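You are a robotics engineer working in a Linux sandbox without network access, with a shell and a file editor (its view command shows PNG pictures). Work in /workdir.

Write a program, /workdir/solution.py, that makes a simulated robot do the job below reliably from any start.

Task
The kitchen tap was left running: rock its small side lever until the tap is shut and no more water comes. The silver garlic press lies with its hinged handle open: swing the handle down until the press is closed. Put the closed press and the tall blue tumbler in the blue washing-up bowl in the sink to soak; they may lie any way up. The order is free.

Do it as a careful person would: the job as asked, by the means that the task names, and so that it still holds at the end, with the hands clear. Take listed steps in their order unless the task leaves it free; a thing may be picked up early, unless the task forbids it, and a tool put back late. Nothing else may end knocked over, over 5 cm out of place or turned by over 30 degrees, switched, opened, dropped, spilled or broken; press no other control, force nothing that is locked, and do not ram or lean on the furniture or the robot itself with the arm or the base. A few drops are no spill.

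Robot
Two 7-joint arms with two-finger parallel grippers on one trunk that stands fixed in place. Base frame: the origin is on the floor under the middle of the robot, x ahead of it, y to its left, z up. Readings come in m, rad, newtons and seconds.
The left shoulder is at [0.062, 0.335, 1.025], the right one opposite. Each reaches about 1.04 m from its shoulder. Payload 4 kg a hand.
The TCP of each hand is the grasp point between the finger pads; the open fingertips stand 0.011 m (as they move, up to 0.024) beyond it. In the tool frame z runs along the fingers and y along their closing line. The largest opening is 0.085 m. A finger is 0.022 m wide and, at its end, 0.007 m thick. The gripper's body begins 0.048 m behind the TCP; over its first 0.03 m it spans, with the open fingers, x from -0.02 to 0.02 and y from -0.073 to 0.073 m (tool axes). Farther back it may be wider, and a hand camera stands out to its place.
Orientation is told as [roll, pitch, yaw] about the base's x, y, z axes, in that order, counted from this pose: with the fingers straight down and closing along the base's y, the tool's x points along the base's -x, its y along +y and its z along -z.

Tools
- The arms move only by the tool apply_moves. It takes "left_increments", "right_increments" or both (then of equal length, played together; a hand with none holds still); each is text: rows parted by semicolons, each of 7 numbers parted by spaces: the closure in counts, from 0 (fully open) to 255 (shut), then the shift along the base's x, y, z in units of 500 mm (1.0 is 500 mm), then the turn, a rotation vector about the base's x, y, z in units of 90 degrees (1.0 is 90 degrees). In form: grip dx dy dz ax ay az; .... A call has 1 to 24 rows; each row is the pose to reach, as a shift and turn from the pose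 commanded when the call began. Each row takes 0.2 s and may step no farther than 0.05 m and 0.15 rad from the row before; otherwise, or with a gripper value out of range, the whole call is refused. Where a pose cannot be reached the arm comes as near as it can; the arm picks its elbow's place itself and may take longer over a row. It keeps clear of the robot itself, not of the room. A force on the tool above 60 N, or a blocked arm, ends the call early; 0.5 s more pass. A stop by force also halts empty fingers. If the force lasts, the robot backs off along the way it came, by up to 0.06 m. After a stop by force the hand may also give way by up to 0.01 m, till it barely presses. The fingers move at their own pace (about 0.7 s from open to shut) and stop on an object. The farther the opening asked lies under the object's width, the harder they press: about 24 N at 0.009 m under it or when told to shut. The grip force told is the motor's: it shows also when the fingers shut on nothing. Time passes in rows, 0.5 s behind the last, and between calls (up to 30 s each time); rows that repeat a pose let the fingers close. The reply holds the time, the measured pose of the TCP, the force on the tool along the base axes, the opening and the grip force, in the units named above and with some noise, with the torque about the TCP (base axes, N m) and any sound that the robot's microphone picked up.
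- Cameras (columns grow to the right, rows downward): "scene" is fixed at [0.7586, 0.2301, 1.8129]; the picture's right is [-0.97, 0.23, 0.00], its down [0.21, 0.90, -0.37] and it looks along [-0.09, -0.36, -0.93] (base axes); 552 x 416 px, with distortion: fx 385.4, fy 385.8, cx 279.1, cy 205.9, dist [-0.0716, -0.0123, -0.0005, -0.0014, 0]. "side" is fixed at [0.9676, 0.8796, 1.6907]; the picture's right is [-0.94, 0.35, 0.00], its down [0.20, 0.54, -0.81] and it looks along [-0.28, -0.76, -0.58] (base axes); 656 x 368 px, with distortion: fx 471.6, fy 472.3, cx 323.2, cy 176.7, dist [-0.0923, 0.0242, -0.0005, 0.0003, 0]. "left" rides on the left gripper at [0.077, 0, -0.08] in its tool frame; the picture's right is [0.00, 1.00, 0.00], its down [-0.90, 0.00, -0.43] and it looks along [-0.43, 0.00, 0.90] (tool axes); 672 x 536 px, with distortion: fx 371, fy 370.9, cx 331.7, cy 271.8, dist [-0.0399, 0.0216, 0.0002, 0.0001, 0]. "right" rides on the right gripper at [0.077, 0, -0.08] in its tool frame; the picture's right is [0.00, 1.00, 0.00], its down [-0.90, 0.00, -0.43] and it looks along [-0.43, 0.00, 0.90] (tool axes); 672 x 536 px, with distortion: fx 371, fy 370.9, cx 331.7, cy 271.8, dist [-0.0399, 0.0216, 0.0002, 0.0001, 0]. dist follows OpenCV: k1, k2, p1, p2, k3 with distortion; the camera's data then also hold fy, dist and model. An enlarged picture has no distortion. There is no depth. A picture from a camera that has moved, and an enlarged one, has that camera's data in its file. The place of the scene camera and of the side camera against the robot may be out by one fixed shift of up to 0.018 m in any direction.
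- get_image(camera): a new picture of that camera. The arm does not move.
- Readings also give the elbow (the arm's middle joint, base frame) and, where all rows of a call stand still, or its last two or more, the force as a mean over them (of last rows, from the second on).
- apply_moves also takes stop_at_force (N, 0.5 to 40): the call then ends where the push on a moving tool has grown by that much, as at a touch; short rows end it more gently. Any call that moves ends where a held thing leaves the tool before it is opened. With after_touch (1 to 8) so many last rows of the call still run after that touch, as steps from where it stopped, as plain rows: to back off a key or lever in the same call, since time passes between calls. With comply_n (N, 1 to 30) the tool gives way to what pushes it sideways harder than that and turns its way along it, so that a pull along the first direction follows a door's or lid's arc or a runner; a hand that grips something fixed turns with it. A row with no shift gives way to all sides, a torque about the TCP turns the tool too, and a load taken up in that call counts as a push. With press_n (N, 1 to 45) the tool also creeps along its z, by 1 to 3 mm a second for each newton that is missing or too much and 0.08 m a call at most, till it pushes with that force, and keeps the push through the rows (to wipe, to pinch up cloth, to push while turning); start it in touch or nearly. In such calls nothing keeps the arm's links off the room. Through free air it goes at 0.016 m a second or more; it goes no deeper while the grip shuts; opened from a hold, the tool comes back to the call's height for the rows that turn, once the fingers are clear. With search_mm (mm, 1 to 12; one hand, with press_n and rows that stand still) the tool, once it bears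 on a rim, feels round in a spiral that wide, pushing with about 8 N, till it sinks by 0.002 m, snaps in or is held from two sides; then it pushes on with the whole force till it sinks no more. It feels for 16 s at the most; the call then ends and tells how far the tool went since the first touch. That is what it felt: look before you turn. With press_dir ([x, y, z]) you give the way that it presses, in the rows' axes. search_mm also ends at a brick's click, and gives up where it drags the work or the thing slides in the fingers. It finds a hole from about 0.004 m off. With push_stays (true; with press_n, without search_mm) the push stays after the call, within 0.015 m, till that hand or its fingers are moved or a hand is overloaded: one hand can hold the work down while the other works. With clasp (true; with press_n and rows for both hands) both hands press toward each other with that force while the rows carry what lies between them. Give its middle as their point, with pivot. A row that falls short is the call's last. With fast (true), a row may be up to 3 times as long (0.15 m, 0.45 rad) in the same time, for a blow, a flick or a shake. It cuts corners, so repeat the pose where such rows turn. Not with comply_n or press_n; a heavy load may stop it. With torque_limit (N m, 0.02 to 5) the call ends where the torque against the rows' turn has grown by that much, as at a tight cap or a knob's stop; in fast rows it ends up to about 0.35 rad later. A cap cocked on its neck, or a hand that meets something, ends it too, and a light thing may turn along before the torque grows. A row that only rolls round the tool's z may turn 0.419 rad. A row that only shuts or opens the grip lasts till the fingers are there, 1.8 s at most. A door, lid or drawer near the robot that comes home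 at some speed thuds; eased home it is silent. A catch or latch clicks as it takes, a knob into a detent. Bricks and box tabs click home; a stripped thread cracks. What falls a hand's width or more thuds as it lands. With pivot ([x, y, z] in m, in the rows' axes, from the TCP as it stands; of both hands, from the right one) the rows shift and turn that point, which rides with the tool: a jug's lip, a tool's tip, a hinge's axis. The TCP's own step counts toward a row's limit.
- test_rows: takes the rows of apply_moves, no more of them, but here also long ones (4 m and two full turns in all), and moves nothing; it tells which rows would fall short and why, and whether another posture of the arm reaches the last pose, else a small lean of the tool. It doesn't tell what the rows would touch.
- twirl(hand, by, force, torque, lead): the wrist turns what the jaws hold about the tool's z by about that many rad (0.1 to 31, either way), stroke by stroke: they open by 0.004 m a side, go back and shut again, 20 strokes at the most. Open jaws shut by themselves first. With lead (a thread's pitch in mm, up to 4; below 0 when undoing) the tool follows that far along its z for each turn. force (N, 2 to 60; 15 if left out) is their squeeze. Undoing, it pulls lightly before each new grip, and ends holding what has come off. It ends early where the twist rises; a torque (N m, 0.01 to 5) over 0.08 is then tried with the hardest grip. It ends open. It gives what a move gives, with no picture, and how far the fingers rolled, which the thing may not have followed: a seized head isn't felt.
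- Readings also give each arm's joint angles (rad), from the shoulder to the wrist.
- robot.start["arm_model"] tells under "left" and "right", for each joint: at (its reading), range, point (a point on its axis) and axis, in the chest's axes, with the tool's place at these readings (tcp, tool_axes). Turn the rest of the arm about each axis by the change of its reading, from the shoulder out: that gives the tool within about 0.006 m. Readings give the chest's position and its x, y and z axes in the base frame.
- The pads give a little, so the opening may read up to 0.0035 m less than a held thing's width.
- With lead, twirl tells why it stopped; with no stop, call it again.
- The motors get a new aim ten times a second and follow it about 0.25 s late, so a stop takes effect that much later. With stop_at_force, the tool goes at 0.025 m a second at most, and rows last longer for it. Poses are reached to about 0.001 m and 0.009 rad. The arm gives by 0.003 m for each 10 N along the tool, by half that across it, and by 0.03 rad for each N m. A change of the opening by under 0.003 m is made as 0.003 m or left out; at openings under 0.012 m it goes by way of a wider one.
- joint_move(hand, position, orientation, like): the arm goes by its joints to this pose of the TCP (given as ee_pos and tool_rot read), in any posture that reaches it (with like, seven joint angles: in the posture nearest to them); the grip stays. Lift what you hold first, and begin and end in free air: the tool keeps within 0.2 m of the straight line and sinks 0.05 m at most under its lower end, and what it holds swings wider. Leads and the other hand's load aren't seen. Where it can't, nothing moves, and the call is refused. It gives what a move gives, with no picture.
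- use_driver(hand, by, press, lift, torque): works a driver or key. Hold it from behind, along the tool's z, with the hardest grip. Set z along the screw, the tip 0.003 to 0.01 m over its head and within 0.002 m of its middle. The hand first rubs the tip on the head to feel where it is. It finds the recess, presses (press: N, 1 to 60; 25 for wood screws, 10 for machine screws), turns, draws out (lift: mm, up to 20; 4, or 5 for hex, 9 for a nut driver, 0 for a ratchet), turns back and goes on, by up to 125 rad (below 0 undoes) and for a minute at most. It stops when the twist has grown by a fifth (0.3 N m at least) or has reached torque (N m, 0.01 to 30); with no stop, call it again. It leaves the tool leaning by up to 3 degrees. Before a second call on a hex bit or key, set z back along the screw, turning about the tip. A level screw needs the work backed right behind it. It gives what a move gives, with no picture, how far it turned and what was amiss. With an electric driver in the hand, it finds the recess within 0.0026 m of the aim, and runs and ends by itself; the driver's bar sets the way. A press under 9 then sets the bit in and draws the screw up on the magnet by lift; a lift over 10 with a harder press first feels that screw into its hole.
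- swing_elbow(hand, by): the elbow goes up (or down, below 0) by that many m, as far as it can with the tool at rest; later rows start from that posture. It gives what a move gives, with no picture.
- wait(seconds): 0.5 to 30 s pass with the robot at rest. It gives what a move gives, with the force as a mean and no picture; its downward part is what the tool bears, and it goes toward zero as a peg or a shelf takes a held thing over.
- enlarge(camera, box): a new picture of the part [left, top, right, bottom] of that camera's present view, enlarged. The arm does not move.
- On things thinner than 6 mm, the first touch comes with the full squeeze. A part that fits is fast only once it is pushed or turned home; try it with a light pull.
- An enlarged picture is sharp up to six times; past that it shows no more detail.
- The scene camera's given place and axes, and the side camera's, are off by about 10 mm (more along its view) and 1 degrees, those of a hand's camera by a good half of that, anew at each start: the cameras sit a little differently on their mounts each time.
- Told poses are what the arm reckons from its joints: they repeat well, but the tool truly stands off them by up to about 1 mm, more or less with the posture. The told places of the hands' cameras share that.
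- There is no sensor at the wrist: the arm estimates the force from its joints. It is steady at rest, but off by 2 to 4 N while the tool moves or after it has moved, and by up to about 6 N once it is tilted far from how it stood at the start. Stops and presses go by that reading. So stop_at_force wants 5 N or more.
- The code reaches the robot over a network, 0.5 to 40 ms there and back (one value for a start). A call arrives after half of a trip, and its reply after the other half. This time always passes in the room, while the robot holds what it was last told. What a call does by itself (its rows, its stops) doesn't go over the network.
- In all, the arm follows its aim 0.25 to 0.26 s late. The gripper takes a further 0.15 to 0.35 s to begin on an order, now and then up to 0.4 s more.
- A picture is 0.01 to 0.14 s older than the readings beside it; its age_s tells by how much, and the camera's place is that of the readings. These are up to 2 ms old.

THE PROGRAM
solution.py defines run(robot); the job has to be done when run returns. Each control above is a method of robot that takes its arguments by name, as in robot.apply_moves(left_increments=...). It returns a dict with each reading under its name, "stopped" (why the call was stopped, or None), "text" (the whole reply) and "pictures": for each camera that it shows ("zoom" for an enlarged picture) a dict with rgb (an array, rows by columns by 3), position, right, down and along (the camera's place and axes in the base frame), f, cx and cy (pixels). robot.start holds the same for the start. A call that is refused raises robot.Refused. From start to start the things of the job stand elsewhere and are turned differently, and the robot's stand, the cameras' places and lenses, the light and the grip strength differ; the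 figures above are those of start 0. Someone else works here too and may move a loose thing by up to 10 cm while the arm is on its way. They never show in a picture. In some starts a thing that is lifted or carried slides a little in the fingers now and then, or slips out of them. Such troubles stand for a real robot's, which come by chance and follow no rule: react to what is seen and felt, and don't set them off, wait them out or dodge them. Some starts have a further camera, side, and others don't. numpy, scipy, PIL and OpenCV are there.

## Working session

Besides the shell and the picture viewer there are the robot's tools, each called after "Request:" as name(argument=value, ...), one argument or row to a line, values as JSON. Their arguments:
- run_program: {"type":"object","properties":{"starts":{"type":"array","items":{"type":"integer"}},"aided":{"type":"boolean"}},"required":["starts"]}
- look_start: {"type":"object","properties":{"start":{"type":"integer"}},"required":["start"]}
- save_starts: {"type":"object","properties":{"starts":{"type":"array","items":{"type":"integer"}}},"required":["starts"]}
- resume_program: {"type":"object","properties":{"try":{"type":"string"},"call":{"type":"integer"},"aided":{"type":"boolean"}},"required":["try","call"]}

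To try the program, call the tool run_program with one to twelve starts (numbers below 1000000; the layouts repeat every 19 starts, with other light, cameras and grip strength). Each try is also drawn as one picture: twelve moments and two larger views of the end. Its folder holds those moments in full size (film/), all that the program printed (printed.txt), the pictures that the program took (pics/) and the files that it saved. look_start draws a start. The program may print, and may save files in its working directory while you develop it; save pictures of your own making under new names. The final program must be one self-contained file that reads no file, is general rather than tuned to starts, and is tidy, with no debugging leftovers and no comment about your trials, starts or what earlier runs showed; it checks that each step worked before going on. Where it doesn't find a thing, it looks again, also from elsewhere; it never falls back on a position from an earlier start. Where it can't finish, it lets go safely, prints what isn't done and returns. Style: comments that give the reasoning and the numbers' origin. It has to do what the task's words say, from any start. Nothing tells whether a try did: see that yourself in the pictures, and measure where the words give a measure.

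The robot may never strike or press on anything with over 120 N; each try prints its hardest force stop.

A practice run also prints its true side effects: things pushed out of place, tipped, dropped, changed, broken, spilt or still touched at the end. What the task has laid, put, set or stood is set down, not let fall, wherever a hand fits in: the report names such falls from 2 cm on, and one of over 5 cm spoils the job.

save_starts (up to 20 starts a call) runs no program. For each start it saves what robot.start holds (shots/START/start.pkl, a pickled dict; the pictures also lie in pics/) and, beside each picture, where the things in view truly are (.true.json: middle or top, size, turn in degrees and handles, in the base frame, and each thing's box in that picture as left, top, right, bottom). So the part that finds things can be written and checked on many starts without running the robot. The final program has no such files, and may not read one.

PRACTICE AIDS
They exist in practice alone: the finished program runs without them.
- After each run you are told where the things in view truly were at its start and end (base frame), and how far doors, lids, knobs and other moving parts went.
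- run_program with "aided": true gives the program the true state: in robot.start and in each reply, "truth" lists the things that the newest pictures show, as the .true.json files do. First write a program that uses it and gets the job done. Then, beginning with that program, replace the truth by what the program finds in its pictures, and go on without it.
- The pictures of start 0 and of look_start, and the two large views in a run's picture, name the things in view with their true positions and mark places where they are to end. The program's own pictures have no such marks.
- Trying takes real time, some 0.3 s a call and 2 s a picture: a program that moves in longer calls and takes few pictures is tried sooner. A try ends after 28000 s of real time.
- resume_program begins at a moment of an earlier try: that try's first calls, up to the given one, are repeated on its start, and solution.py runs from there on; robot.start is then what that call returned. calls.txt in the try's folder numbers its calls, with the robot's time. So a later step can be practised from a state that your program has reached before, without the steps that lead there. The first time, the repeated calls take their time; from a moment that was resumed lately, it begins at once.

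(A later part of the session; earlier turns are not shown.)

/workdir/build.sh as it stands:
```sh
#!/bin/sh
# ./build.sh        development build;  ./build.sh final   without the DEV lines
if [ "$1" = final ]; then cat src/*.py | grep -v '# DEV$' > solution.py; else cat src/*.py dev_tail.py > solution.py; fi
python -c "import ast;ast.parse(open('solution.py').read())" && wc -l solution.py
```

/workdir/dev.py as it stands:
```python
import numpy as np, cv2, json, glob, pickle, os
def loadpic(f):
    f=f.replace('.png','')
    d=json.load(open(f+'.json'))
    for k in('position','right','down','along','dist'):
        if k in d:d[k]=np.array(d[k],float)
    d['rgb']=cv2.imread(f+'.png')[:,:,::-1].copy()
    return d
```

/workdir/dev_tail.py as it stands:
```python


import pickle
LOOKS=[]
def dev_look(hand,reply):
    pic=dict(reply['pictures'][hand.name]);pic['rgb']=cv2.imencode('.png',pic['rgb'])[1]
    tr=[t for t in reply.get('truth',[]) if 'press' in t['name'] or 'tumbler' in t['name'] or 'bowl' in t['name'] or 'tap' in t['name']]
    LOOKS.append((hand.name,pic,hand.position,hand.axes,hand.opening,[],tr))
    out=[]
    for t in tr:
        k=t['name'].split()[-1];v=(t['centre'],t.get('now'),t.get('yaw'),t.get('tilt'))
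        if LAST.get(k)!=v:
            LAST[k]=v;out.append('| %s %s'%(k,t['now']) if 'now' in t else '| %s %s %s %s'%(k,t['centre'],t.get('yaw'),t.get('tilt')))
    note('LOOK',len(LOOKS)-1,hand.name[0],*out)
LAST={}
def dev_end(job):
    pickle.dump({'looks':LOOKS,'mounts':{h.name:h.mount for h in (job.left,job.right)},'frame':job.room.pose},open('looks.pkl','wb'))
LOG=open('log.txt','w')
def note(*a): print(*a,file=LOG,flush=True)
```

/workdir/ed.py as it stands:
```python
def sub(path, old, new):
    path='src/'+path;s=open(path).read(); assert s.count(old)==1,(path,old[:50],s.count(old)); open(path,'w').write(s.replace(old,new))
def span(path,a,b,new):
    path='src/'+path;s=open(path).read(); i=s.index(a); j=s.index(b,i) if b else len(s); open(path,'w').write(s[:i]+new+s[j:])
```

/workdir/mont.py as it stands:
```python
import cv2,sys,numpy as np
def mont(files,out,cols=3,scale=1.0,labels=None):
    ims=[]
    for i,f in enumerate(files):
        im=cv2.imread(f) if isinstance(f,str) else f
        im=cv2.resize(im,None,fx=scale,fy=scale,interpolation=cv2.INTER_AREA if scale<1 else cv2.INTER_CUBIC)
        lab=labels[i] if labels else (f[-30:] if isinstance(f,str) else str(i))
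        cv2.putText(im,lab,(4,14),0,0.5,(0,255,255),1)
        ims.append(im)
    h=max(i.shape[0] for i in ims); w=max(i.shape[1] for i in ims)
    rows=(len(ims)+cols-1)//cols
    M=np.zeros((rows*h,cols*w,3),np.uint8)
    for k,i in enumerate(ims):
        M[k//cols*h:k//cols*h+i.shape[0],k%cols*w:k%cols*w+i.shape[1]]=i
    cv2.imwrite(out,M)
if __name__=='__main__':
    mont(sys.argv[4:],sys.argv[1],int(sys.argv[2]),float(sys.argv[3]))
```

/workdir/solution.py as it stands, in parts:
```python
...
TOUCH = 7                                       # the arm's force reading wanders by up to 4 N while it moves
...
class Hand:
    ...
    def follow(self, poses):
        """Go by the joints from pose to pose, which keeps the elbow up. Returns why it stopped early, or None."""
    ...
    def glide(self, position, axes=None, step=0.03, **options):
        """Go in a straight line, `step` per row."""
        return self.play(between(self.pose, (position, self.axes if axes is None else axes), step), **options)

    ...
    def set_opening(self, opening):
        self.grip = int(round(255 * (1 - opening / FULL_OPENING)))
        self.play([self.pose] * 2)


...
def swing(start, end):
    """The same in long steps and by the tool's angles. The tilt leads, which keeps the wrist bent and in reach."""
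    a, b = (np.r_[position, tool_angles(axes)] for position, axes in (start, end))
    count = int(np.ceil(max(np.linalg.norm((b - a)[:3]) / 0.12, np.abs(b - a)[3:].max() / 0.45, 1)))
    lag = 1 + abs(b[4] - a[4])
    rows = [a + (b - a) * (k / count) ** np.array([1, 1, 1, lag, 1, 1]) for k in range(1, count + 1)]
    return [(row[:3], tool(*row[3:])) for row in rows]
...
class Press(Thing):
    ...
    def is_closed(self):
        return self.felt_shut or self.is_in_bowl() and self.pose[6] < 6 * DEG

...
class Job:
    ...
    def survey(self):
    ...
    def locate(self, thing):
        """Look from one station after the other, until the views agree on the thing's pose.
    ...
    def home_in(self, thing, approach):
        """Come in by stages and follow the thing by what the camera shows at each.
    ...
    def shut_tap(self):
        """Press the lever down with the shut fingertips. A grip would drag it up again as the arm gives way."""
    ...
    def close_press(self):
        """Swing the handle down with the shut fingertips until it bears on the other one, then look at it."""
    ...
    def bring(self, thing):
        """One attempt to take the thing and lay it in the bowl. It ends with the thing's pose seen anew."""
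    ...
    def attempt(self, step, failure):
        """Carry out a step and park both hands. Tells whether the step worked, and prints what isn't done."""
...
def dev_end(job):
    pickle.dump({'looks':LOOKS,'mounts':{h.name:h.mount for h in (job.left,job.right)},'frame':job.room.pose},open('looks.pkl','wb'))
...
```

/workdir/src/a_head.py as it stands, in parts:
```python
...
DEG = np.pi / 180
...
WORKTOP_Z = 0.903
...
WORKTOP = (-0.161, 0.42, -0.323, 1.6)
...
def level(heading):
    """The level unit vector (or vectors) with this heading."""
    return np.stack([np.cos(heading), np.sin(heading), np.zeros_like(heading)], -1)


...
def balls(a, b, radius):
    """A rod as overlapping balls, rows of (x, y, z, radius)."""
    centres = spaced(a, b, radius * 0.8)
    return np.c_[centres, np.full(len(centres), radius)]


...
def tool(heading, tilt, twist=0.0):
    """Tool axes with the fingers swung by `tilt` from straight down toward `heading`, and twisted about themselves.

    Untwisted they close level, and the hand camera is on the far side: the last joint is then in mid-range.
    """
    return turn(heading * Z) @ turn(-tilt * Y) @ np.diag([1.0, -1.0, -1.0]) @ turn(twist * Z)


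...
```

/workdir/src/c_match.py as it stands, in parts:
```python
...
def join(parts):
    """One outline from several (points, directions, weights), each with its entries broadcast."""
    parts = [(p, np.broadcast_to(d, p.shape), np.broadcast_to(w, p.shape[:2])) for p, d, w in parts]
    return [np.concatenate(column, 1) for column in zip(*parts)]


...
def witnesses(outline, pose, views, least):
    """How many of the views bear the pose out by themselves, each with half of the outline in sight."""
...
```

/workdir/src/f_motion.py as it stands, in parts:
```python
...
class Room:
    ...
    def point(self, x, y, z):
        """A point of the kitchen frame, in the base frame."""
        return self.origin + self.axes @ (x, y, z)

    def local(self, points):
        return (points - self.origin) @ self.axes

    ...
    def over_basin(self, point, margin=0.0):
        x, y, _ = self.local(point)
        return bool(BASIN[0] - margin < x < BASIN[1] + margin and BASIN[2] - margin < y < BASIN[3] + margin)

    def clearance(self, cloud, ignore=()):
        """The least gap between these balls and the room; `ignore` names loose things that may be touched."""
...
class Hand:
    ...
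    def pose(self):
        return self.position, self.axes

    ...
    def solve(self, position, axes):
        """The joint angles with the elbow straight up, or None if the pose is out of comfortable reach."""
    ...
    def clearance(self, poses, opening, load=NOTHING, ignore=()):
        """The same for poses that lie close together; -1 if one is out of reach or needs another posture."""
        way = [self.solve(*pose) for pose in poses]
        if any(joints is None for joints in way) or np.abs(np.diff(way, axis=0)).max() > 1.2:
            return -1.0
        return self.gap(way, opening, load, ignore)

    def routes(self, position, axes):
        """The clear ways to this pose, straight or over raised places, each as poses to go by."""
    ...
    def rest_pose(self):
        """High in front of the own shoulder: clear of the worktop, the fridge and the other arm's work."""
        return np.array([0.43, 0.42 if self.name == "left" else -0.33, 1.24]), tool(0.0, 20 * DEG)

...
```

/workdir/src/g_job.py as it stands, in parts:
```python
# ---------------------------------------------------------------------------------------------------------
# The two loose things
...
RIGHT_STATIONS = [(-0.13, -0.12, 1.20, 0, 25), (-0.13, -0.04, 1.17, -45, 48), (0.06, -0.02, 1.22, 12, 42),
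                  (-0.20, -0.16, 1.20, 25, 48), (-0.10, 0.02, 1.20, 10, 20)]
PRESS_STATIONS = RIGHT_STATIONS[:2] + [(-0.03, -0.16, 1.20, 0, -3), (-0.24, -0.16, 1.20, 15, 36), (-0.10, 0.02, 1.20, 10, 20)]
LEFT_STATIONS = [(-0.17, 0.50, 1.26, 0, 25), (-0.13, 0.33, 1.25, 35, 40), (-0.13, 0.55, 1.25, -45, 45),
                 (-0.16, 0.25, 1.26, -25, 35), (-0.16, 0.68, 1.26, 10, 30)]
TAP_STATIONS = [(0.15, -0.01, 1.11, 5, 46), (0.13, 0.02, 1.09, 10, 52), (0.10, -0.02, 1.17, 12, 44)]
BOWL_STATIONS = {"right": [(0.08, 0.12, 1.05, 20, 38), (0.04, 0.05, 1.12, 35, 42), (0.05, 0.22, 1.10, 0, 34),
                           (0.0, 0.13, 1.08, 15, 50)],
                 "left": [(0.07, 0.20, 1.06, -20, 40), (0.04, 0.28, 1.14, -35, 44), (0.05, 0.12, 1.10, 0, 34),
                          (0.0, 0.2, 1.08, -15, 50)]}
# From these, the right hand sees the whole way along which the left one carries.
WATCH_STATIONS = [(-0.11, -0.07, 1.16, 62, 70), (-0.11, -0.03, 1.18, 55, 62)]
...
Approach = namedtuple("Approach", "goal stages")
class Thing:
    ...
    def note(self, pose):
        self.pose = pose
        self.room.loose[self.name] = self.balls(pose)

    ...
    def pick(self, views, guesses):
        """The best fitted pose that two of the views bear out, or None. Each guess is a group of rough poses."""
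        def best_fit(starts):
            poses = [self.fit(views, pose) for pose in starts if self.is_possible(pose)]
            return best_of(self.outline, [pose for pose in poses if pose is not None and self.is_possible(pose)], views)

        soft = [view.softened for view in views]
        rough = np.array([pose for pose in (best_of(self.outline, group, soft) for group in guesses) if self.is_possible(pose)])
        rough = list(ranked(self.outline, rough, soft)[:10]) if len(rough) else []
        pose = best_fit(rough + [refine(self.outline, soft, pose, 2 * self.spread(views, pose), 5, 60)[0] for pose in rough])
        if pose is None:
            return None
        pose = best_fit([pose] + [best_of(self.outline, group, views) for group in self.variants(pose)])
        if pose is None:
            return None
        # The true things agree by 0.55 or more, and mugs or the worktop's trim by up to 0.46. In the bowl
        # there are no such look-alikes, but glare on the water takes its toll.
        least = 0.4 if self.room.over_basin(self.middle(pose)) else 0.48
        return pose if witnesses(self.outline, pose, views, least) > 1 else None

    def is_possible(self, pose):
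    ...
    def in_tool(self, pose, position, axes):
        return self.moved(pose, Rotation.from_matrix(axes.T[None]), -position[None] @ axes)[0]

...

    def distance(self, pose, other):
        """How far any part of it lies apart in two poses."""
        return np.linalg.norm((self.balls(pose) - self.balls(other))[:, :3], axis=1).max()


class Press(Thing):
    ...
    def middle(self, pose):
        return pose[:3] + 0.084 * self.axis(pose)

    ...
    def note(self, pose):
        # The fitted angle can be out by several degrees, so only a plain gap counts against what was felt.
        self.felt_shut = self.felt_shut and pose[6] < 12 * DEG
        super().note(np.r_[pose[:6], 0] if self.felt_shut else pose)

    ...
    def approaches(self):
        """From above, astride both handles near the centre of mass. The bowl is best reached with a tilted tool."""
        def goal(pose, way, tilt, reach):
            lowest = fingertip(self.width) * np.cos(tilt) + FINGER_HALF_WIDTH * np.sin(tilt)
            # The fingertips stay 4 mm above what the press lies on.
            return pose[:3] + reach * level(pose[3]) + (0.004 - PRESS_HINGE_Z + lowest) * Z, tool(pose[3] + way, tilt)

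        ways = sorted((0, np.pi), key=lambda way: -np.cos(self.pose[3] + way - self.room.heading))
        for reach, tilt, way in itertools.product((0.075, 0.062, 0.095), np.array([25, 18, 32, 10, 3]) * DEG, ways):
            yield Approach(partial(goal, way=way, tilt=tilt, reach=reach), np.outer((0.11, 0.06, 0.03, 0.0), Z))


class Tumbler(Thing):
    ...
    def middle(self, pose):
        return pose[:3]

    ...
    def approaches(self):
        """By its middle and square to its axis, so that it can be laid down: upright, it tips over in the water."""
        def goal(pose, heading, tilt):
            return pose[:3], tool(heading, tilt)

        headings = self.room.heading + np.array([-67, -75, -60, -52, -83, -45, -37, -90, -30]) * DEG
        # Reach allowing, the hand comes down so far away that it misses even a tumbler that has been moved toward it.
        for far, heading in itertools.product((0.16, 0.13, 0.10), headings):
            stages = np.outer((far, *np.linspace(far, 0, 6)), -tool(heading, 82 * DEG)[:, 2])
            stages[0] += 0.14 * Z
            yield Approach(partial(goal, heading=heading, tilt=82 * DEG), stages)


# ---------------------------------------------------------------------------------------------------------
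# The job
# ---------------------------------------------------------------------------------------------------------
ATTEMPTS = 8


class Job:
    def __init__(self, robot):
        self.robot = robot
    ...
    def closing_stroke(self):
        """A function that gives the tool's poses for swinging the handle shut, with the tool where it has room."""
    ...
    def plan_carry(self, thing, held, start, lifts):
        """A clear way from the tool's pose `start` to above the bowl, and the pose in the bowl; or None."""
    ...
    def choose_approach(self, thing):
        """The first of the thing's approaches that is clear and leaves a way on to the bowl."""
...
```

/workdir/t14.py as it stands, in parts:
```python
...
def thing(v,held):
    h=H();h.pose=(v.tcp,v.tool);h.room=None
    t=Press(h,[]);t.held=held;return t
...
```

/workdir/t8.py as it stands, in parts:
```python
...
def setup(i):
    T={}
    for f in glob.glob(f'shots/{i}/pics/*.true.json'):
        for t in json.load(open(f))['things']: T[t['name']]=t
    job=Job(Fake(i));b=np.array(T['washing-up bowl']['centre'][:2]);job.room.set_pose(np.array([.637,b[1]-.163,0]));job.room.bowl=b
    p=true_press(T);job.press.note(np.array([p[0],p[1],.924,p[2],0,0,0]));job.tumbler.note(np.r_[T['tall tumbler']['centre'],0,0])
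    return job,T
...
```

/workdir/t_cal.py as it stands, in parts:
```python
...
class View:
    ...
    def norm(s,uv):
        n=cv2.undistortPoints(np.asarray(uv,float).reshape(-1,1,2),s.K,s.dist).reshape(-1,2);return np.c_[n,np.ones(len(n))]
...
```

View /workdir/view/s.png

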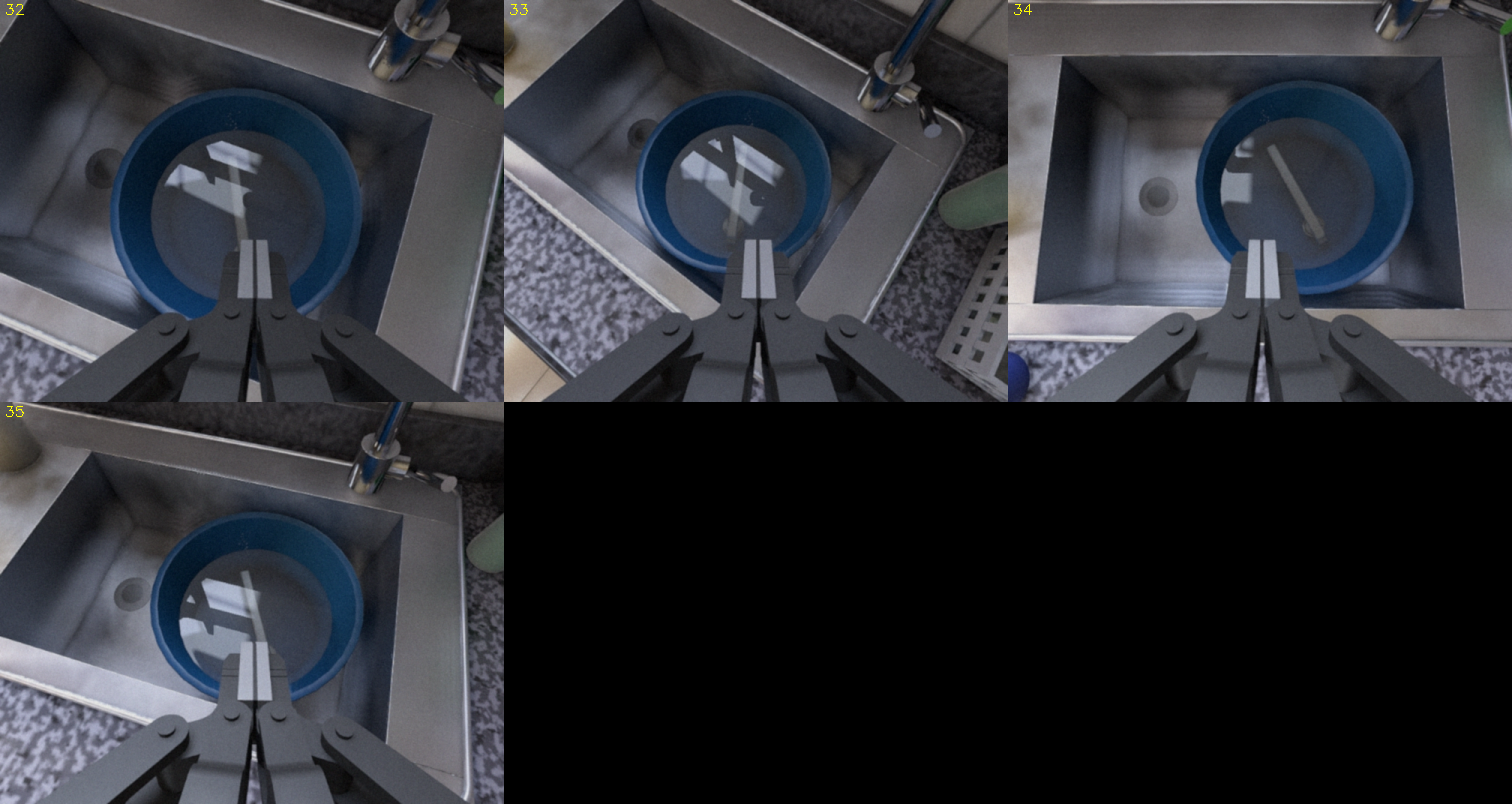

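```bash
cd /workdir && cat sv.py | head -60; cat > t40.py <<'EOF'
from t8 import *
def reach(job,hand,st):
    x,y,z,h,t=st
    hand.position,hand.axes=hand.rest_pose();hand.joints=hand.solve(*hand.pose);hand.opening=0
    p,a=job.room.point(x,y,z),tool(job.room.heading+h*DEG,t*DEG)
    j=hand.solve(p,a)
    if j is None: return 'X'
    r=next(hand.routes(p,a),None)
    return 'c' if r is None else str(len(r))
if __name__=='__main__':
    jobs=[setup(i)[0] for i in range(19)]
    def show(name,st): print(name,st,''.join(reach(j,getattr(j,name),st) for j in jobs))
    for st in PRESS_STATIONS+RIGHT_STATIONS[2:]+TAP_STATIONS+WATCH_STATIONS+BOWL_STATIONS['right']: show('right',st)
    for st in LEFT_STATIONS+BOWL_STATIONS['left']: show('left',st)
    print()
    for st in [(-0.03,-0.16,1.17,0,3),(-0.03,-0.16,1.15,0,0),(-0.05,-0.16,1.17,0,0),(-0.02,-0.14,1.18,0,8),(0.0,-0.14,1.18,0,10),(0.03, 0.10, 1.06, 20, 28),(0.04, 0.02, 1.10, 40, 34),(0.02, 0.20, 1.08, 0, 28),(-0.02, 0.13, 1.08, 15, 38)]: show('right',st)
    for st in [(0.03, 0.22, 1.06, -20, 28),(0.04, 0.30, 1.10, -40, 34),(0.02, 0.12, 1.08, 0, 28),(-0.02, 0.2, 1.08, -15, 38)]: show('left',st)
    h=jobs[0].right;print(h.limits,h.upper_arm,h.forearm,h.wrist_to_tcp)
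EOF
python t40.py
```

```text
from dev import *
import sys,time
from mont import mont
exec(''.join(open(f).read() for f in sorted(glob.glob('src/[a-g]_*.py'))))
np.set_printoptions(precision=4,suppress=True,linewidth=200)
def survey(i):
    d=sorted(glob.glob(f'runs/*_start{i}/survey.pkl'))[-1]
    log=pickle.load(open(d,'rb'))
    V={}
    for h in('left','right'):
        V[h]=[]
        for pic,pos,ax,op in log[h]:
            pic['rgb']=cv2.imdecode(pic['rgb'],1)
            V[h].append(View(pic,np.zeros(6),[pos+c@ax.T for c in finger_clouds(op)]))
    T={t['name']:t for t in log['truth']}
    for f in glob.glob(f'shots/{i}/pics/*.true.json'):
        for t in json.load(open(f))['things']: T[t['name']]=t
    K=np.array([.637,T['washing-up bowl']['centre'][1]-.163,0])
    if os.path.exists(f'mounts/{i}.npy'):
        m=np.load(f'mounts/{i}.npy')
        for h,mm in zip(('left','right'),m):
            for v in V[h]: v.remount(mm)
    return V,T,K,log['rough']
def draw(im,view,outline,pose,col=(0,255,0),s=1):
    p,d,w=outline(np.array([pose],float),view.position)
    px=view.pixels(p[0]);d2=unit(view.pixels(p[0]+.001*d[0])-px)
    for q,e,ww in zip(px,d2,w[0]):
        if ww==0 or abs(q).max()>3000: continue
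        q=(q+.5)*s-.5
        cv2.line(im,tuple(np.round((q-e*1.0*s)*16).astype(int)),tuple(np.round((q+e*1.0*s)*16).astype(int)),col if ww>0 else (0,0,255),1,cv2.LINE_AA,4)
    return im
def bgr(v,s=1): 
    im=v.rgb[:,:,::-1].copy()
    return im if s==1 else cv2.resize(im,None,fx=s,fy=s,interpolation=cv2.INTER_CUBIC)
def true_press(T):
    t=T['garlic press'];yaw=np.radians(t['yaw_deg'] if 'yaw_deg' in t else t['turn_deg'] if 'turn_deg' in t else t['yaw'])
    u=np.array([np.sin(yaw),-np.cos(yaw),0]);c=np.array(t['centre'])
    h=c-.084*u
    return np.array([h[0],h[1],heading_of(u)])
def crop(v,pts,im=None,s=3,pad=25):
    px=v.pixels(np.array(pts));lo=np.maximum(px.min(0)-pad,0).astype(int);hi=(px.max(0)+pad).astype(int)
    if im is None: im=bgr(v,s)
    c=im[lo[1]*s:hi[1]*s,lo[0]*s:hi[0]*s]
    return c if c.size else np.zeros((10,10,3),np.uint8)
def looks(d):
    L=pickle.load(open(d+'/looks.pkl','rb'));out=[]
    for name,pic,pos,ax,op,load,tr in L['looks']:
        pic['rgb']=cv2.imdecode(pic['rgb'],1)
        cl=finger_clouds(op)
        if len(load): cl.append(np.vstack([load[:,:3]+1.3*load[:,3:]*w for w in (X,-X,Y,-Y)]))
        v=View(pic,L['mounts'][name],[pos+c@ax.T for c in cl]);v.truth={t['name']:t for t in tr};v.tcp=pos;v.tool=ax;out.append(v)
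    return out,Room(L['frame'])
class Fake:
    def __init__(s,i): s.start=pickle.load(open(f'shots/{i}/start.pkl','rb'));s.start.setdefault('stopped',None)
def note(*a): pass
right (-0.13, -0.12, 1.2, 0, 25) 1111111111111111111
right (-0.13, -0.04, 1.17, -45, 48) 1111111111111111111
right (-0.03, -0.16, 1.2, 0, -3) XXXXXXXXXXXXXXXXXXX
right (-0.24, -0.16, 1.2, 15, 36) 1111111111111111111
right (-0.1, 0.02, 1.2, 10, 20) 1111111111111111111
right (0.06, -0.02, 1.22, 12, 42) 1111111111111111111
right (-0.2, -0.16, 1.2, 25, 48) 1111111111111111111
right (-0.1, 0.02, 1.2, 10, 20) 1111111111111111111
right (0.15, -0.01, 1.11, 5, 46) 1111111111111111111
right (0.13, 0.02, 1.09, 10, 52) 1111111111111111111
right (0.1, -0.02, 1.17, 12, 44) 1111111111111111111
right (-0.11, -0.07, 1.16, 62, 70) 1111111111111111111
right (-0.11, -0.03, 1.18, 55, 62) 1111111111111111111
right (0.08, 0.12, 1.05, 20, 38) 1111111111111111111
right (0.04, 0.05, 1.12, 35, 42) 1111111111111111111
right (0.05, 0.22, 1.1, 0, 34) 1111111111111111111
right (0.0, 0.13, 1.08, 15, 50) 1X11111111111111111
left (-0.17, 0.5, 1.26, 0, 25) 1111111111111111111
left (-0.13, 0.33, 1.25, 35, 40) 1111111111111111111
left (-0.13, 0.55, 1.25, -45, 45) 1111111111111111111
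left (-0.16, 0.25, 1.26, -25, 35) 1111111111111111111
left (-0.16, 0.68, 1.26, 10, 30) 1111111111111111111
left (0.07, 0.2, 1.06, -20, 40) 1111111111111111111
left (0.04, 0.28, 1.14, -35, 44) 1111111111111111111
left (0.05, 0.12, 1.1, 0, 34) 1X11111111111111111
left (0.0, 0.2, 1.08, -15, 50) X111XX11XXXXcXX1XX1

right (-0.03, -0.16, 1.17, 0, 3) 1111111111111111111
right (-0.03, -0.16, 1.15, 0, 0) 1111111111111111111
right (-0.05, -0.16, 1.17, 0, 0) 1X11111111111111111
right (-0.02, -0.14, 1.18, 0, 8) 1111111111111111111
right (0.0, -0.14, 1.18, 0, 10) 1111111111111111111
right (0.03, 0.1, 1.06, 20, 28) 1111111111111111111
right (0.04, 0.02, 1.1, 40, 34) 1111111111111111111
right (0.02, 0.2, 1.08, 0, 28) 1111111111111111111
right (-0.02, 0.13, 1.08, 15, 38) 1111111111111111111
left (0.03, 0.22, 1.06, -20, 28) 1111111111111111111
left (0.04, 0.3, 1.1, -40, 34) 1111111111111111111
left (0.02, 0.12, 1.08, 0, 28) 1X11111111111111111
left (-0.02, 0.2, 1.08, -15, 38) 1111c111c111c111111
[[-3.0543  3.0543]
 [-2.1991  2.1991]
 [-3.0543  3.0543]
 [ 0.0349  2.5307]
 [-3.0543  3.0543]
 [-2.042   2.042 ]
 [-3.0543  3.0543]] 0.4207828813596117 0.3143059859810675 0.30950009834764636
```

```bash
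cd /workdir && cp -r src src_v4 && cat ed.py && cat > e1.py <<'EOF'
from ed import *
f='src/g_job.py'
span(f,'PRESS_STATIONS = ','LEFT_STATIONS = ','''PRESS_STATIONS = RIGHT_STATIONS[:2] + [(-0.03, -0.16, 1.17, 0, 3), (-0.24, -0.16, 1.20, 15, 36), RIGHT_STATIONS[4]]
''')
span(f,'BOWL_STATIONS = ','# From these, the right hand','''BOWL_STATIONS = {
    "right": [(0.03, 0.10, 1.06, 20, 28), (0.04, 0.02, 1.10, 40, 34), (0.02, 0.20, 1.08, 0, 28), (-0.02, 0.13, 1.08, 15, 38)],
    "left": [(0.03, 0.22, 1.06, -20, 28), (0.04, 0.30, 1.10, -40, 34), (0.01, 0.13, 1.08, 0, 28), (-0.02, 0.2, 1.1, -20, 36)]}
''')
sub(f,'''        return pose if witnesses(self.outline, pose, views, least) > 1 else None
''','''        expected = self.pose is not None and self.distance(pose, self.pose) < 0.015
        return pose if witnesses(self.outline, pose, views, least) + expected > 1 else None
''')
sub(f,'''        """The best fitted pose that two of the views bear out, or None. Each guess is a group of rough poses."""
''','''        """The best fitted pose that two views bear out, or one if it is the expected pose; else None.

        Each guess is a group of rough poses.
        """
''')
span(f,'''        """By its middle and square to its axis, so that''','''# ------------------------------------------------------------------------------------------------------''' ,'''        """By its middle and square to its axis, so that it can be laid down: upright, it tips over in the water."""
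        def from_side(pose, heading):
            return pose[:3], tool(heading, 82 * DEG)

        def from_above(pose, way, tilt):
            return pose[:3], tool(pose[3] + way, tilt)

        if self.pose[4] > 45 * DEG:             # it has fallen over
            for tilt, way in itertools.product(np.array([15, 22, 5]) * DEG, self.ways()):
                yield Approach(partial(from_above, way=way, tilt=tilt), np.outer((0.13, 0.09, 0.06, 0.03, 0.0), Z))
            return
        headings = self.room.heading + np.array([-67, -75, -60, -52, -83, -45, -37, -90, -30]) * DEG
        # Reach allowing, the hand comes down so far away that it misses even a tumbler that has been moved toward it.
        for far, heading in itertools.product((0.16, 0.13, 0.10), headings):
            stages = np.outer((far, *np.linspace(far, 0, 6)), -from_side(self.pose, heading)[1][:, 2])
            stages[0] += 0.14 * Z
            yield Approach(partial(from_side, heading=heading), stages)


''')
sub(f,'''        ways = sorted((0, np.pi), key=lambda way: -np.cos(self.pose[3] + way - self.room.heading))
        for reach, tilt, way in itertools.product((0.075, 0.062, 0.095), np.array([25, 18, 32, 10, 3]) * DEG, ways):''','''        for reach, tilt, way in itertools.product((0.075, 0.062, 0.095), np.array([25, 18, 32, 10, 3]) * DEG, self.ways()):''')
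sub(f,'''    def distance(self, pose, other):''','''    def ways(self):
        """The two ways round in which the tool can stand astride it as it lies, first the one facing the wall."""
        return sorted((0, np.pi), key=lambda way: -np.cos(self.pose[3] + way - self.room.heading))

    def distance(self, pose, other):''')
EOF
python e1.py && diff src_v4/g_job.py src/g_job.py; python t40.py | head -27 | grep -v ' 1111111111111111111'
```

```text
def sub(path, old, new):
    path='src/'+path;s=open(path).read(); assert s.count(old)==1,(path,old[:50],s.count(old)); open(path,'w').write(s.replace(old,new))
def span(path,a,b,new):
    path='src/'+path;s=open(path).read(); i=s.index(a); j=s.index(b,i) if b else len(s); open(path,'w').write(s[:i]+new+s[j:])
right (-0.03, -0.16, 1.2, 0, -3) XXXXXXXXXXXXXXXXXXX
right (0.0, 0.13, 1.08, 15, 50) 1X11111111111111111
left (0.05, 0.12, 1.1, 0, 34) 1X11111111111111111
left (0.0, 0.2, 1.08, -15, 50) X111XX11XXXXcXX1XX1
Traceback (most recent call last):
  File "/workdir/e1.py", line 3, in <module>
    span(f,'PRESS_STATIONS = ','LEFT_STATIONS = ','''PRESS_STATIONS = RIGHT_STATIONS[:2] + [(-0.03, -0.16, 1.17, 0, 3), (-0.24, -0.16, 1.20, 15, 36), RIGHT_STATIONS[4]]
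    ~~~~^^^^^^^^^^^^^^^^^^^^^^^^^^^^^^^^^^^^^^^^^^^^^^^^^^^^^^^^^^^^^^^^^^^^^^^^^^^^^^^^^^^^^^^^^^^^^^^^^^^^^^^^^^^^^^^^^^^^^^^^^^^^^^^^^^^^^^^^^^^^^^^^^^^^^^^^^^^^^^^^
  File "/workdir/ed.py", line 4, in span
    path='src/'+path;s=open(path).read(); i=s.index(a); j=s.index(b,i) if b else len(s); open(path,'w').write(s[:i]+new+s[j:])
                       ~~~~^^^^^^
FileNotFoundError: [Errno 2] No such file or directory: 'src/src/g_job.py'
```

```bash
cd /workdir && sed -i "s#f='src/g_job.py'#f='g_job.py'#" e1.py && python e1.py && diff src_v4/g_job.py src/g_job.py | grep -c '^[<>]'; python t40.py | head -27 | grep -v ' 1111111111111111111'
cat > t41.py <<'EOF'
# planner coverage on random layouts
from t8 import *
rng=np.random.default_rng(int(sys.argv[1]));mode=sys.argv[2]
base=[setup(i) for i in range(19)]
if mode=='stats':
    for j,T in base: print(j.room.pose[1].round(3),j.room.local(j.press.middle(j.press.pose))[:2].round(3),j.room.local(j.tumbler.pose[:3])[:2].round(3),j.left.shoulder.round(3),j.right.shoulder.round(3))
    sys.exit()
for n in range(int(sys.argv[3])):
    i=rng.integers(19);job,T=setup(i);room=job.room
    d=rng.uniform(0,.1)*level(rng.uniform(0,7)) if 'move' in mode else np.zeros(3)
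    t0=time.time()
    if 'press' in mode:
        th=job.press;m=th.middle(th.pose)+d;h=th.pose[3]+(rng.normal()*.3 if 'move' in mode else 0)
        th.note(np.r_[m-.084*level(h),h,0,0,0])
        if room.clearance(th.balls(th.pose)+[0,0,.01,0],[th.name])<0.0 or room.local(m)[0]<WORKTOP[0]+.02 or room.over_basin(m,.04): continue
    else:
        job.press.note(np.r_[room.bowl-.084*level(.4)[:2],.759,.4,0,0,0])
        th=job.tumbler;m=th.pose[:3]+d
        th.note(np.r_[m[:2],WORKTOP_Z+.032,rng.uniform(-3.14,3.14),88.3*DEG] if 'lie' in mode else np.r_[m,0,0])
        if room.clearance(th.balls(th.pose)+[0,0,.01,0],[th.name])<0.0 or room.local(m)[0]<WORKTOP[0]+.03 or room.over_basin(m,.03): continue
    o=''
    if 'press' in mode:
        try:
            th.note(np.r_[th.pose[:6],60*DEG]);st=job.closing_stroke();o='cl %.0f/%.0f'%(st.keywords['heading']/DEG,st.keywords['tilt'])
        except Unfinished: o='CLOSEFAIL'
        th.note(np.r_[th.pose[:6],0])
    try:
        ap=job.choose_approach(th);g=ap.goal(th.pose);held=th.in_tool(th.pose,*g);way,tg=job.plan_carry(th,held,g,th.lifts)
        hand=th.hand;hand.position,hand.axes=hand.rest_pose();hand.joints=hand.solve(*hand.pose);hand.opening=th.opening
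        r=next(hand.routes(g[0]+ap.stages[0],g[1]),None)
        o+=' ok lift %.3f %s'%(way[0][0][2]-g[0][2],'' if r else 'NOROUTE')
    except Unfinished: o+=' FAIL'
    print(i,room.local(m)[:2].round(3),'%.0f'%(th.pose[3]/DEG),o,'%.0fs'%(time.time()-t0),flush=True)
EOF
python t41.py 0 stats
```

```text
39
left (0.01, 0.13, 1.08, 0, 28) 1X11111111111111111

-0.098 [-0.088 -0.188] [-0.089  0.31 ] [0.06  0.33  1.025] [ 0.06  -0.33   1.025]
-0.298 [-0.114  0.048] [-0.091  0.511] [0.06  0.33  1.025] [ 0.06  -0.33   1.025]
-0.198 [-0.051 -0.259] [-0.111  0.511] [0.06  0.33  1.025] [ 0.06  -0.33   1.025]
-0.148 [-0.116 -0.085] [-0.098  0.678] [0.06  0.33  1.025] [ 0.06  -0.33   1.025]
-0.098 [-0.117 -0.166] [-0.09   0.232] [0.06  0.33  1.025] [ 0.06  -0.33   1.025]
-0.098 [-0.048 -0.277] [-0.093  0.325] [0.06  0.33  1.025] [ 0.06  -0.33   1.025]
-0.198 [-0.04 -0.22] [-0.121  0.64 ] [0.06  0.33  1.025] [ 0.06  -0.33   1.025]
-0.198 [-0.083 -0.154] [-0.119  0.664] [0.06  0.33  1.025] [ 0.06  -0.33   1.025]
-0.098 [-0.12 -0.14] [-0.076  0.233] [0.06  0.33  1.025] [ 0.06  -0.33   1.025]
-0.098 [-0.096 -0.165] [-0.09   0.657] [0.06  0.33  1.025] [ 0.06  -0.33   1.025]
-0.098 [-0.105 -0.041] [-0.078  0.492] [0.06  0.33  1.025] [ 0.06  -0.33   1.025]
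-0.098 [-0.136 -0.228] [-0.073  0.597] [0.06  0.33  1.025] [ 0.06  -0.33   1.025]
-0.148 [-0.024 -0.241] [-0.078  0.247] [0.06  0.33  1.025] [ 0.06  -0.33   1.025]
-0.098 [-0.049 -0.236] [-0.126  0.544] [0.06  0.33  1.025] [ 0.06  -0.33   1.025]
-0.098 [-0.062 -0.169] [-0.094  0.557] [0.06  0.33  1.025] [ 0.06  -0.33   1.025]
-0.198 [-0.097 -0.23 ] [-0.084  0.621] [0.06  0.33  1.025] [ 0.06  -0.33   1.025]
-0.098 [-0.023 -0.113] [-0.106  0.533] [0.06  0.33  1.025] [ 0.06  -0.33   1.025]
-0.098 [-0.121 -0.217] [-0.094  0.483] [0.06  0.33  1.025] [ 0.06  -0.33   1.025]
-0.198 [ 0.015 -0.149] [-0.075  0.347] [0.06  0.33  1.025] [ 0.06  -0.33   1.025]
```

```bash
cd /workdir && (timeout 500 python t41.py 1 pressmove 150 > o1.txt &  timeout 500 python t41.py 2 tummove 120 > o2.txt; wait); for f in o1.txt o2.txt; do wc -l $f; grep -E 'FAIL|NOROUTE' $f; awk '{for(i=1;i<=NF;i++) if($i=="lift") print $(i+1)}' $f | sort | uniq -c; done
```

```text
129 o1.txt
5 [-0.106 -0.321] 166 CLOSEFAIL FAIL 0s
13 [ 0.041 -0.225] -86 cl 56/10 FAIL 1s
5 [-0.077 -0.335] 184 CLOSEFAIL FAIL 0s
5 [ 0.003 -0.359] 150 CLOSEFAIL FAIL 0s
18 [ 0.076 -0.129] -102 cl 72/20 FAIL 0s
5 [-0.041 -0.304] 186 cl -216/30 FAIL 0s
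13 [-0.013 -0.317] -81 CLOSEFAIL FAIL 3s
    122 0.043
97 o2.txt
1 [-0.009  0.547] 0  FAIL 1s
     96 0.018
```

```bash
cd /workdir && (timeout 400 python t41.py 3 tumliemove 120 > o2.txt; wait); for f in o2.txt; do wc -l $f; grep -E 'FAIL|NOROUTE' $f | head -30; awk '{for(i=1;i<=NF;i++) if($i=="lift") print $(i+1)}' $f | sort | uniq -c; done; cat exp_tail.py; ls runs | tail -5; grep -n . runs/020_start19/calls.txt | sed -n '95,135p' | cut -c1-120
```

```text
72 o2.txt
1 [-0.1    0.512] -8  FAIL 1s
1 [-0.109  0.535] 141  FAIL 2s
14 [-0.024  0.515] -89  FAIL 0s
1 [-0.088  0.519] 5  FAIL 2s
1 [-0.082  0.521] 142  FAIL 2s
1 [-0.09  0.51] -24  FAIL 1s
1 [-0.029  0.509] -108  FAIL 2s
15 [-0.023  0.642] -92  FAIL 0s
     61 0.019
      3 0.144

def run(robot):
    job = Job(robot)
    try:
        views = job.survey()
        job.search(job.press, views)
        job.close_press()
        hand, press = job.right, job.press
        press.pose[6] = 0
        done = set()
        for approach in press.approaches():
            way = approach.goal.keywords['way']
            if way in done: continue
            position, axes = approach.goal(press.pose)
            way_in = [(position + max(stage, 0.004) * approach.back, axes) for stage in approach.stages[:1] + approach.stages]
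            if hand.clearance(way_in, press.opening, ignore=[press.name]) < 0.003: continue
            hand.set_opening(0.045)
            if not job.home_in(press, approach):
                job.withdraw(hand, Z); job.confirm(press, press.pose); press.pose[6] = 0
                if not job.home_in(press, approach): 
                    job.withdraw(hand, Z); continue
            done.add(way)
            hand.set_opening(0.0)
            note('BASE', way, approach.goal.keywords); hand.look()
            hand.set_opening(0.025)
            p0, a0 = hand.pose
            u = unit(a0[:, 0] * [1, 1, 0])
            for up, al, pit in [(3,0,0),(6,0,0),(10,0,0),(20,0,0),(2,6,0),(2,-15,0),(5,0,5),(5,0,-5),(8,4,14),(8,-4,-14),(12,10,-8)]:
                hand.glide(p0 + up*1e-3*Z + al*1e-3*u, a0 @ turn(pit*DEG*Y))
                note('CASE', up, al, pit); hand.look()
            job.withdraw(hand, Z)
            job.confirm(press, press.pose); press.pose[6] = 0
    except Unfinished as reason:
        print("Not done:", reason)
    dev_end(job)
020_start25
020_start26
020_start27
020_start28
020_start29
95:95 264.0 s joint_move
96:96 264.9 s apply_moves
97:97 266.0 s joint_move
98:98 266.0 s get_image
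99:99 271.3 s joint_move
100:100 271.3 s get_image
101:101 280.1 s joint_move
102:102 280.1 s get_image
103:103 288.9 s joint_move
104:104 290.8 s apply_moves
105:105 293.9 s joint_move
106:106 293.9 s get_image
107:107 300.1 s apply_moves
108:108 300.1 s get_image
109:109 302.0 s apply_moves
110:110 302.0 s get_image
111:111 303.8 s apply_moves
112:112 303.8 s get_image
113:113 305.7 s apply_moves
114:114 305.7 s get_image
115:115 307.6 s apply_moves
116:116 307.6 s get_image
117:117 309.4 s apply_moves
118:118 309.4 s get_image
119:119 311.5 s apply_moves
120:120 311.5 s get_image
121:121 311.5 s get_image
122:122 312.9 s apply_moves
123:123 312.9 s get_image
124:124 312.9 s get_image
125:125 317.0 s apply_moves
126:126 317.0 s get_image
127:127 317.0 s get_image
128:128 321.3 s apply_moves
129:129 321.3 s get_image
130:130 321.4 s get_image
131:131 325.7 s apply_moves
132:132 325.7 s get_image
133:133 325.7 s get_image
134:134 328.0 s joint_move
135:135 330.4 s joint_move
```

```bash
cd /workdir && cat > exp_tail.py <<'EOF'

def run(robot):
    job = Job(robot)
    job.survey(); job.shut_tap()
    # staged: the press falls into the bowl from carrying height
    press, hand = job.press, job.right
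    job.locate(press); job.close_press()
    plan = job.plan_carry
    def short(thing):
        way, _ = plan(thing, thing.held, hand.pose, thing.lifts)
        for pose in way:
            hand.follow([pose])
            if np.linalg.norm(hand.position[:2] - job.room.bowl) < 0.06: break
        hand.set_opening(0.045); hand.set_opening(0.0); note('STAGED DROP')
        return False
    job.carry = short
    job.bring(press) if press.is_closed() else None
    del job.carry
    job.attempt(partial(job.put_in_bowl, job.press), "press")
    # staged: the tumbler lies on the worktop
    t, hand = job.tumbler, job.left
    job.locate(t); ap = job.choose_approach(t); hand.set_opening(t.opening)
    if job.home_in(t, ap):
        hand.set_opening(0.0)
        hand.glide(hand.position + 0.1 * Z)
        x, y, _ = job.room.local(hand.position)
        hand.follow(swing(hand.pose, (job.room.point(-0.085, np.clip(y, 0.3, 0.6), 1.05), tool(-75 * DEG, 0))))
        hand.glide(np.r_[hand.position[:2], WORKTOP_Z + 0.02], step=0.01, stop_at_force=TOUCH)
        hand.set_opening(t.opening); hand.glide(hand.position + 0.12 * Z); note('STAGED LYING')
    job.attempt(partial(job.put_in_bowl, job.tumbler), "tumbler")
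    dev_end(job)
EOF
./build.sh && cat exp_tail.py >> solution.py
```

```text
1584 solution.py
```

Request:
run_program(
  starts=[30,31,33],
  aided=true,
)

```text
start 30: the program crashed; ended at 370 s after 117 calls; force stops 0; side effects: garlic press was dropped, not set down; garlic press was let fall 21 cm into its place; picture: runs/021_start30/film.png
truly, at the start (base frame, m): kitchen tap middle [0.948, -0.101, 0.965], turned to 14.0 degrees (shut 0.0, open 40.0); garlic press handle middle [0.505, -0.274, 0.988], turned to 59.9 degrees (shut 0.0, open 115.0); garlic press middle [0.501, -0.326, 0.916], turned -5.0 degrees; washing-up bowl middle [0.785, 0.065, 0.798], turned 180.0 degrees; tall tumbler middle [0.564, 0.499, 1.003], turned 98.0 degrees; floral tea towel middle [0.585, -0.522, 1.213], its own corners [[0.584, -0.535, 1.485], [0.655, -0.552, 1.194], [0.596, -0.524, 0.989], [0.491, -0.556, 1.106]], 11% lying open
truly, at the end (base frame, m): kitchen tap middle [0.942, -0.101, 0.958], turned to -0.0 degrees (shut 0.0, open 40.0); garlic press handle middle [0.754, 0.064, 0.753], turned to -0.0 degrees (shut 0.0, open 115.0); garlic press middle [0.772, 0.061, 0.752], turned -144.0 degrees; washing-up bowl middle [0.785, 0.065, 0.798], turned 180.0 degrees; tall tumbler middle [0.564, 0.499, 1.003], turned 98.0 degrees; mug middle [0.717, 0.48, 0.952], turned 140.0 degrees; hand soap bottle pump middle [0.881, -0.203, 1.103], slid to -0.0 (shut 0.0, open 0.014); dish rag middle [0.924, 0.024, 1.162], its own corners [[0.954, 0.003, 1.102], [0.904, 0.061, 1.109], [0.9, 0.039, 1.118], [0.942, -0.023, 1.122]], 24% lying open; dish paste tub middle [0.825, -0.293, 0.965], turned 180.0 degrees; hand soap bottle middle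 [0.895, -0.203, 0.99], turned -90.0 degrees; sponge middle [0.798, -0.382, 1.008]; floral tea towel middle [0.585, -0.522, 1.213], its own corners [[0.584, -0.535, 1.485], [0.655, -0.552, 1.194], [0.596, -0.524, 0.989], [0.491, -0.556, 1.106]], 11% lying open
truly, parts that move: kitchen tap turns from 0 (shut) to 40 (open) degrees: 14 at the start, -0 to 14 on the way, -0 at the end; garlic press handle turns from 0 (shut) to 115 (open) degrees: 59.9 at the start, -0 to 59.9 on the way, -0 at the end; hand soap bottle pump slides from 0 (shut) to 14 (open) mm: -0 at the start, -0 to -0 on the way, -0 at the end; dish soap bottle pump slides from 0 (shut) to 14 (open) mm: -0 at the start, -0 to -0 on the way, -0 at the end
Traceback (most recent call last):
  File "solution.py", line 1601, in run
    job.bring(press) if press.is_closed() else None
    ~~~~~~~~~^^^^^^^
  File "solution.py", line 1526, in bring
    self.locate(thing)
    ~~~~~~~~~~~^^^^^^^
  File "solution.py", line 1308, in locate
    raise Unfinished(f"the {thing.name} was not found")
<run_path>.Unfinished: the garlic press was not found

start 31: the program ran to its end; ended at 427 s after 185 calls; force stops 0; side effects: garlic press was dropped, not set down; garlic press was let fall 20 cm into its place; picture: runs/021_start31/film.png
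truly, at the start (base frame, m): kitchen tap middle [0.948, -0.151, 0.965], turned to 14.0 degrees (shut 0.0, open 40.0); garlic press handle middle [0.65, -0.352, 0.988], turned to 59.9 degrees (shut 0.0, open 115.0); garlic press middle [0.613, -0.389, 0.916], turned -45.0 degrees; washing-up bowl middle [0.785, 0.015, 0.798], turned 180.0 degrees; tall tumbler middle [0.559, 0.099, 1.003], turned -130.0 degrees; floral tea towel middle [0.585, -0.572, 1.213], its own corners [[0.584, -0.585, 1.485], [0.655, -0.602, 1.194], [0.596, -0.574, 0.989], [0.491, -0.606, 1.106]], 11% lying open; small pot holder middle [0.576, -0.594, 1.361], its own corners [[0.575, -0.595, 1.424], [0.522, -0.579, 1.361], [0.577, -0.591, 1.301], [0.631, -0.592, 1.363]], 34% lying open
truly, at the end (base frame, m): kitchen tap middle [0.942, -0.151, 0.958], turned to -0.0 degrees (shut 0.0, open 40.0); garlic press handle middle [0.774, -0.02, 0.753], turned to 0.0 degrees (shut 0.0, open 115.0); garlic press middle [0.782, -0.003, 0.752], turned 22.0 degrees; washing-up bowl middle [0.785, 0.015, 0.798], turned 180.0 degrees; tall tumbler middle [0.796, 0.016, 0.79], turned -172.0 degrees; floral tea towel middle [0.585, -0.572, 1.213], its own corners [[0.584, -0.585, 1.485], [0.655, -0.602, 1.194], [0.596, -0.574, 0.989], [0.491, -0.606, 1.106]], 11% lying open; small pot holder middle [0.576, -0.594, 1.361], its own corners [[0.575, -0.595, 1.424], [0.522, -0.579, 1.361], [0.577, -0.591, 1.301], [0.631, -0.592, 1.363]], 34% lying open; mug middle [0.717, 0.43, 0.952], turned 140.0 degrees; sponge middle [0.798, -0.432, 1.008]
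truly, parts that move: kitchen tap turns from 0 (shut) to 40 (open) degrees: 14 at the start, -0 to 14 on the way, -0 at the end; garlic press handle turns from 0 (shut) to 115 (open) degrees: 59.9 at the start, -0 to 59.9 on the way, 0 at the end; hand soap bottle pump slides from 0 (shut) to 14 (open) mm: -0 at the start, -0 to -0 on the way, -0 at the end; dish soap bottle pump slides from 0 (shut) to 14 (open) mm: -0 at the start, -0 to -0 on the way, -0 at the end

start 33: the program ran to its end; ended at 429 s after 183 calls; force stops 0; side effects: garlic press was dropped, not set down; garlic press was let fall 20 cm into its place; picture: runs/021_start33/film.png
truly, at the start (base frame, m): kitchen tap middle [0.948, -0.101, 0.965], turned to 14.0 degrees (shut 0.0, open 40.0); garlic press handle middle [0.546, -0.223, 0.988], turned to 59.9 degrees (shut 0.0, open 115.0); garlic press middle [0.575, -0.267, 0.916], turned 33.0 degrees; washing-up bowl middle [0.785, 0.065, 0.798], turned 180.0 degrees; tall tumbler middle [0.543, 0.459, 1.003], turned 114.0 degrees; floral tea towel middle [0.585, -0.522, 1.213], its own corners [[0.584, -0.535, 1.485], [0.655, -0.552, 1.194], [0.596, -0.524, 0.989], [0.491, -0.556, 1.106]], 11% lying open
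truly, at the end (base frame, m): kitchen tap middle [0.942, -0.101, 0.958], turned to -0.0 degrees (shut 0.0, open 40.0); garlic press handle middle [0.751, 0.071, 0.753], turned to 0.0 degrees (shut 0.0, open 115.0); garlic press middle [0.77, 0.068, 0.752], turned -145.0 degrees; washing-up bowl middle [0.785, 0.065, 0.798], turned 180.0 degrees; tall tumbler middle [0.792, 0.073, 0.792], turned 27.0 degrees; floral tea towel middle [0.585, -0.522, 1.213], its own corners [[0.584, -0.535, 1.485], [0.655, -0.552, 1.194], [0.596, -0.524, 0.989], [0.491, -0.556, 1.106]], 11% lying open; mug middle [0.717, 0.48, 0.952], turned 140.0 degrees; pot holder middle [0.769, -0.532, 1.402], its own corners [[0.769, -0.535, 1.487], [0.708, -0.506, 1.397], [0.772, -0.548, 1.323], [0.821, -0.493, 1.397]], 40% lying open; sponge middle [0.798, -0.382, 1.008]
truly, parts that move: kitchen tap turns from 0 (shut) to 40 (open) degrees: 14 at the start, -0 to 14 on the way, -0 at the end; garlic press handle turns from 0 (shut) to 115 (open) degrees: 59.9 at the start, -0 to 59.9 on the way, 0 at the end; hand soap bottle pump slides from 0 (shut) to 14 (open) mm: -0 at the start, -0 to -0 on the way, -0 at the end; dish soap bottle pump slides from 0 (shut) to 14 (open) mm: -0 at the start, -0 to -0 on the way, -0 at the end
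```

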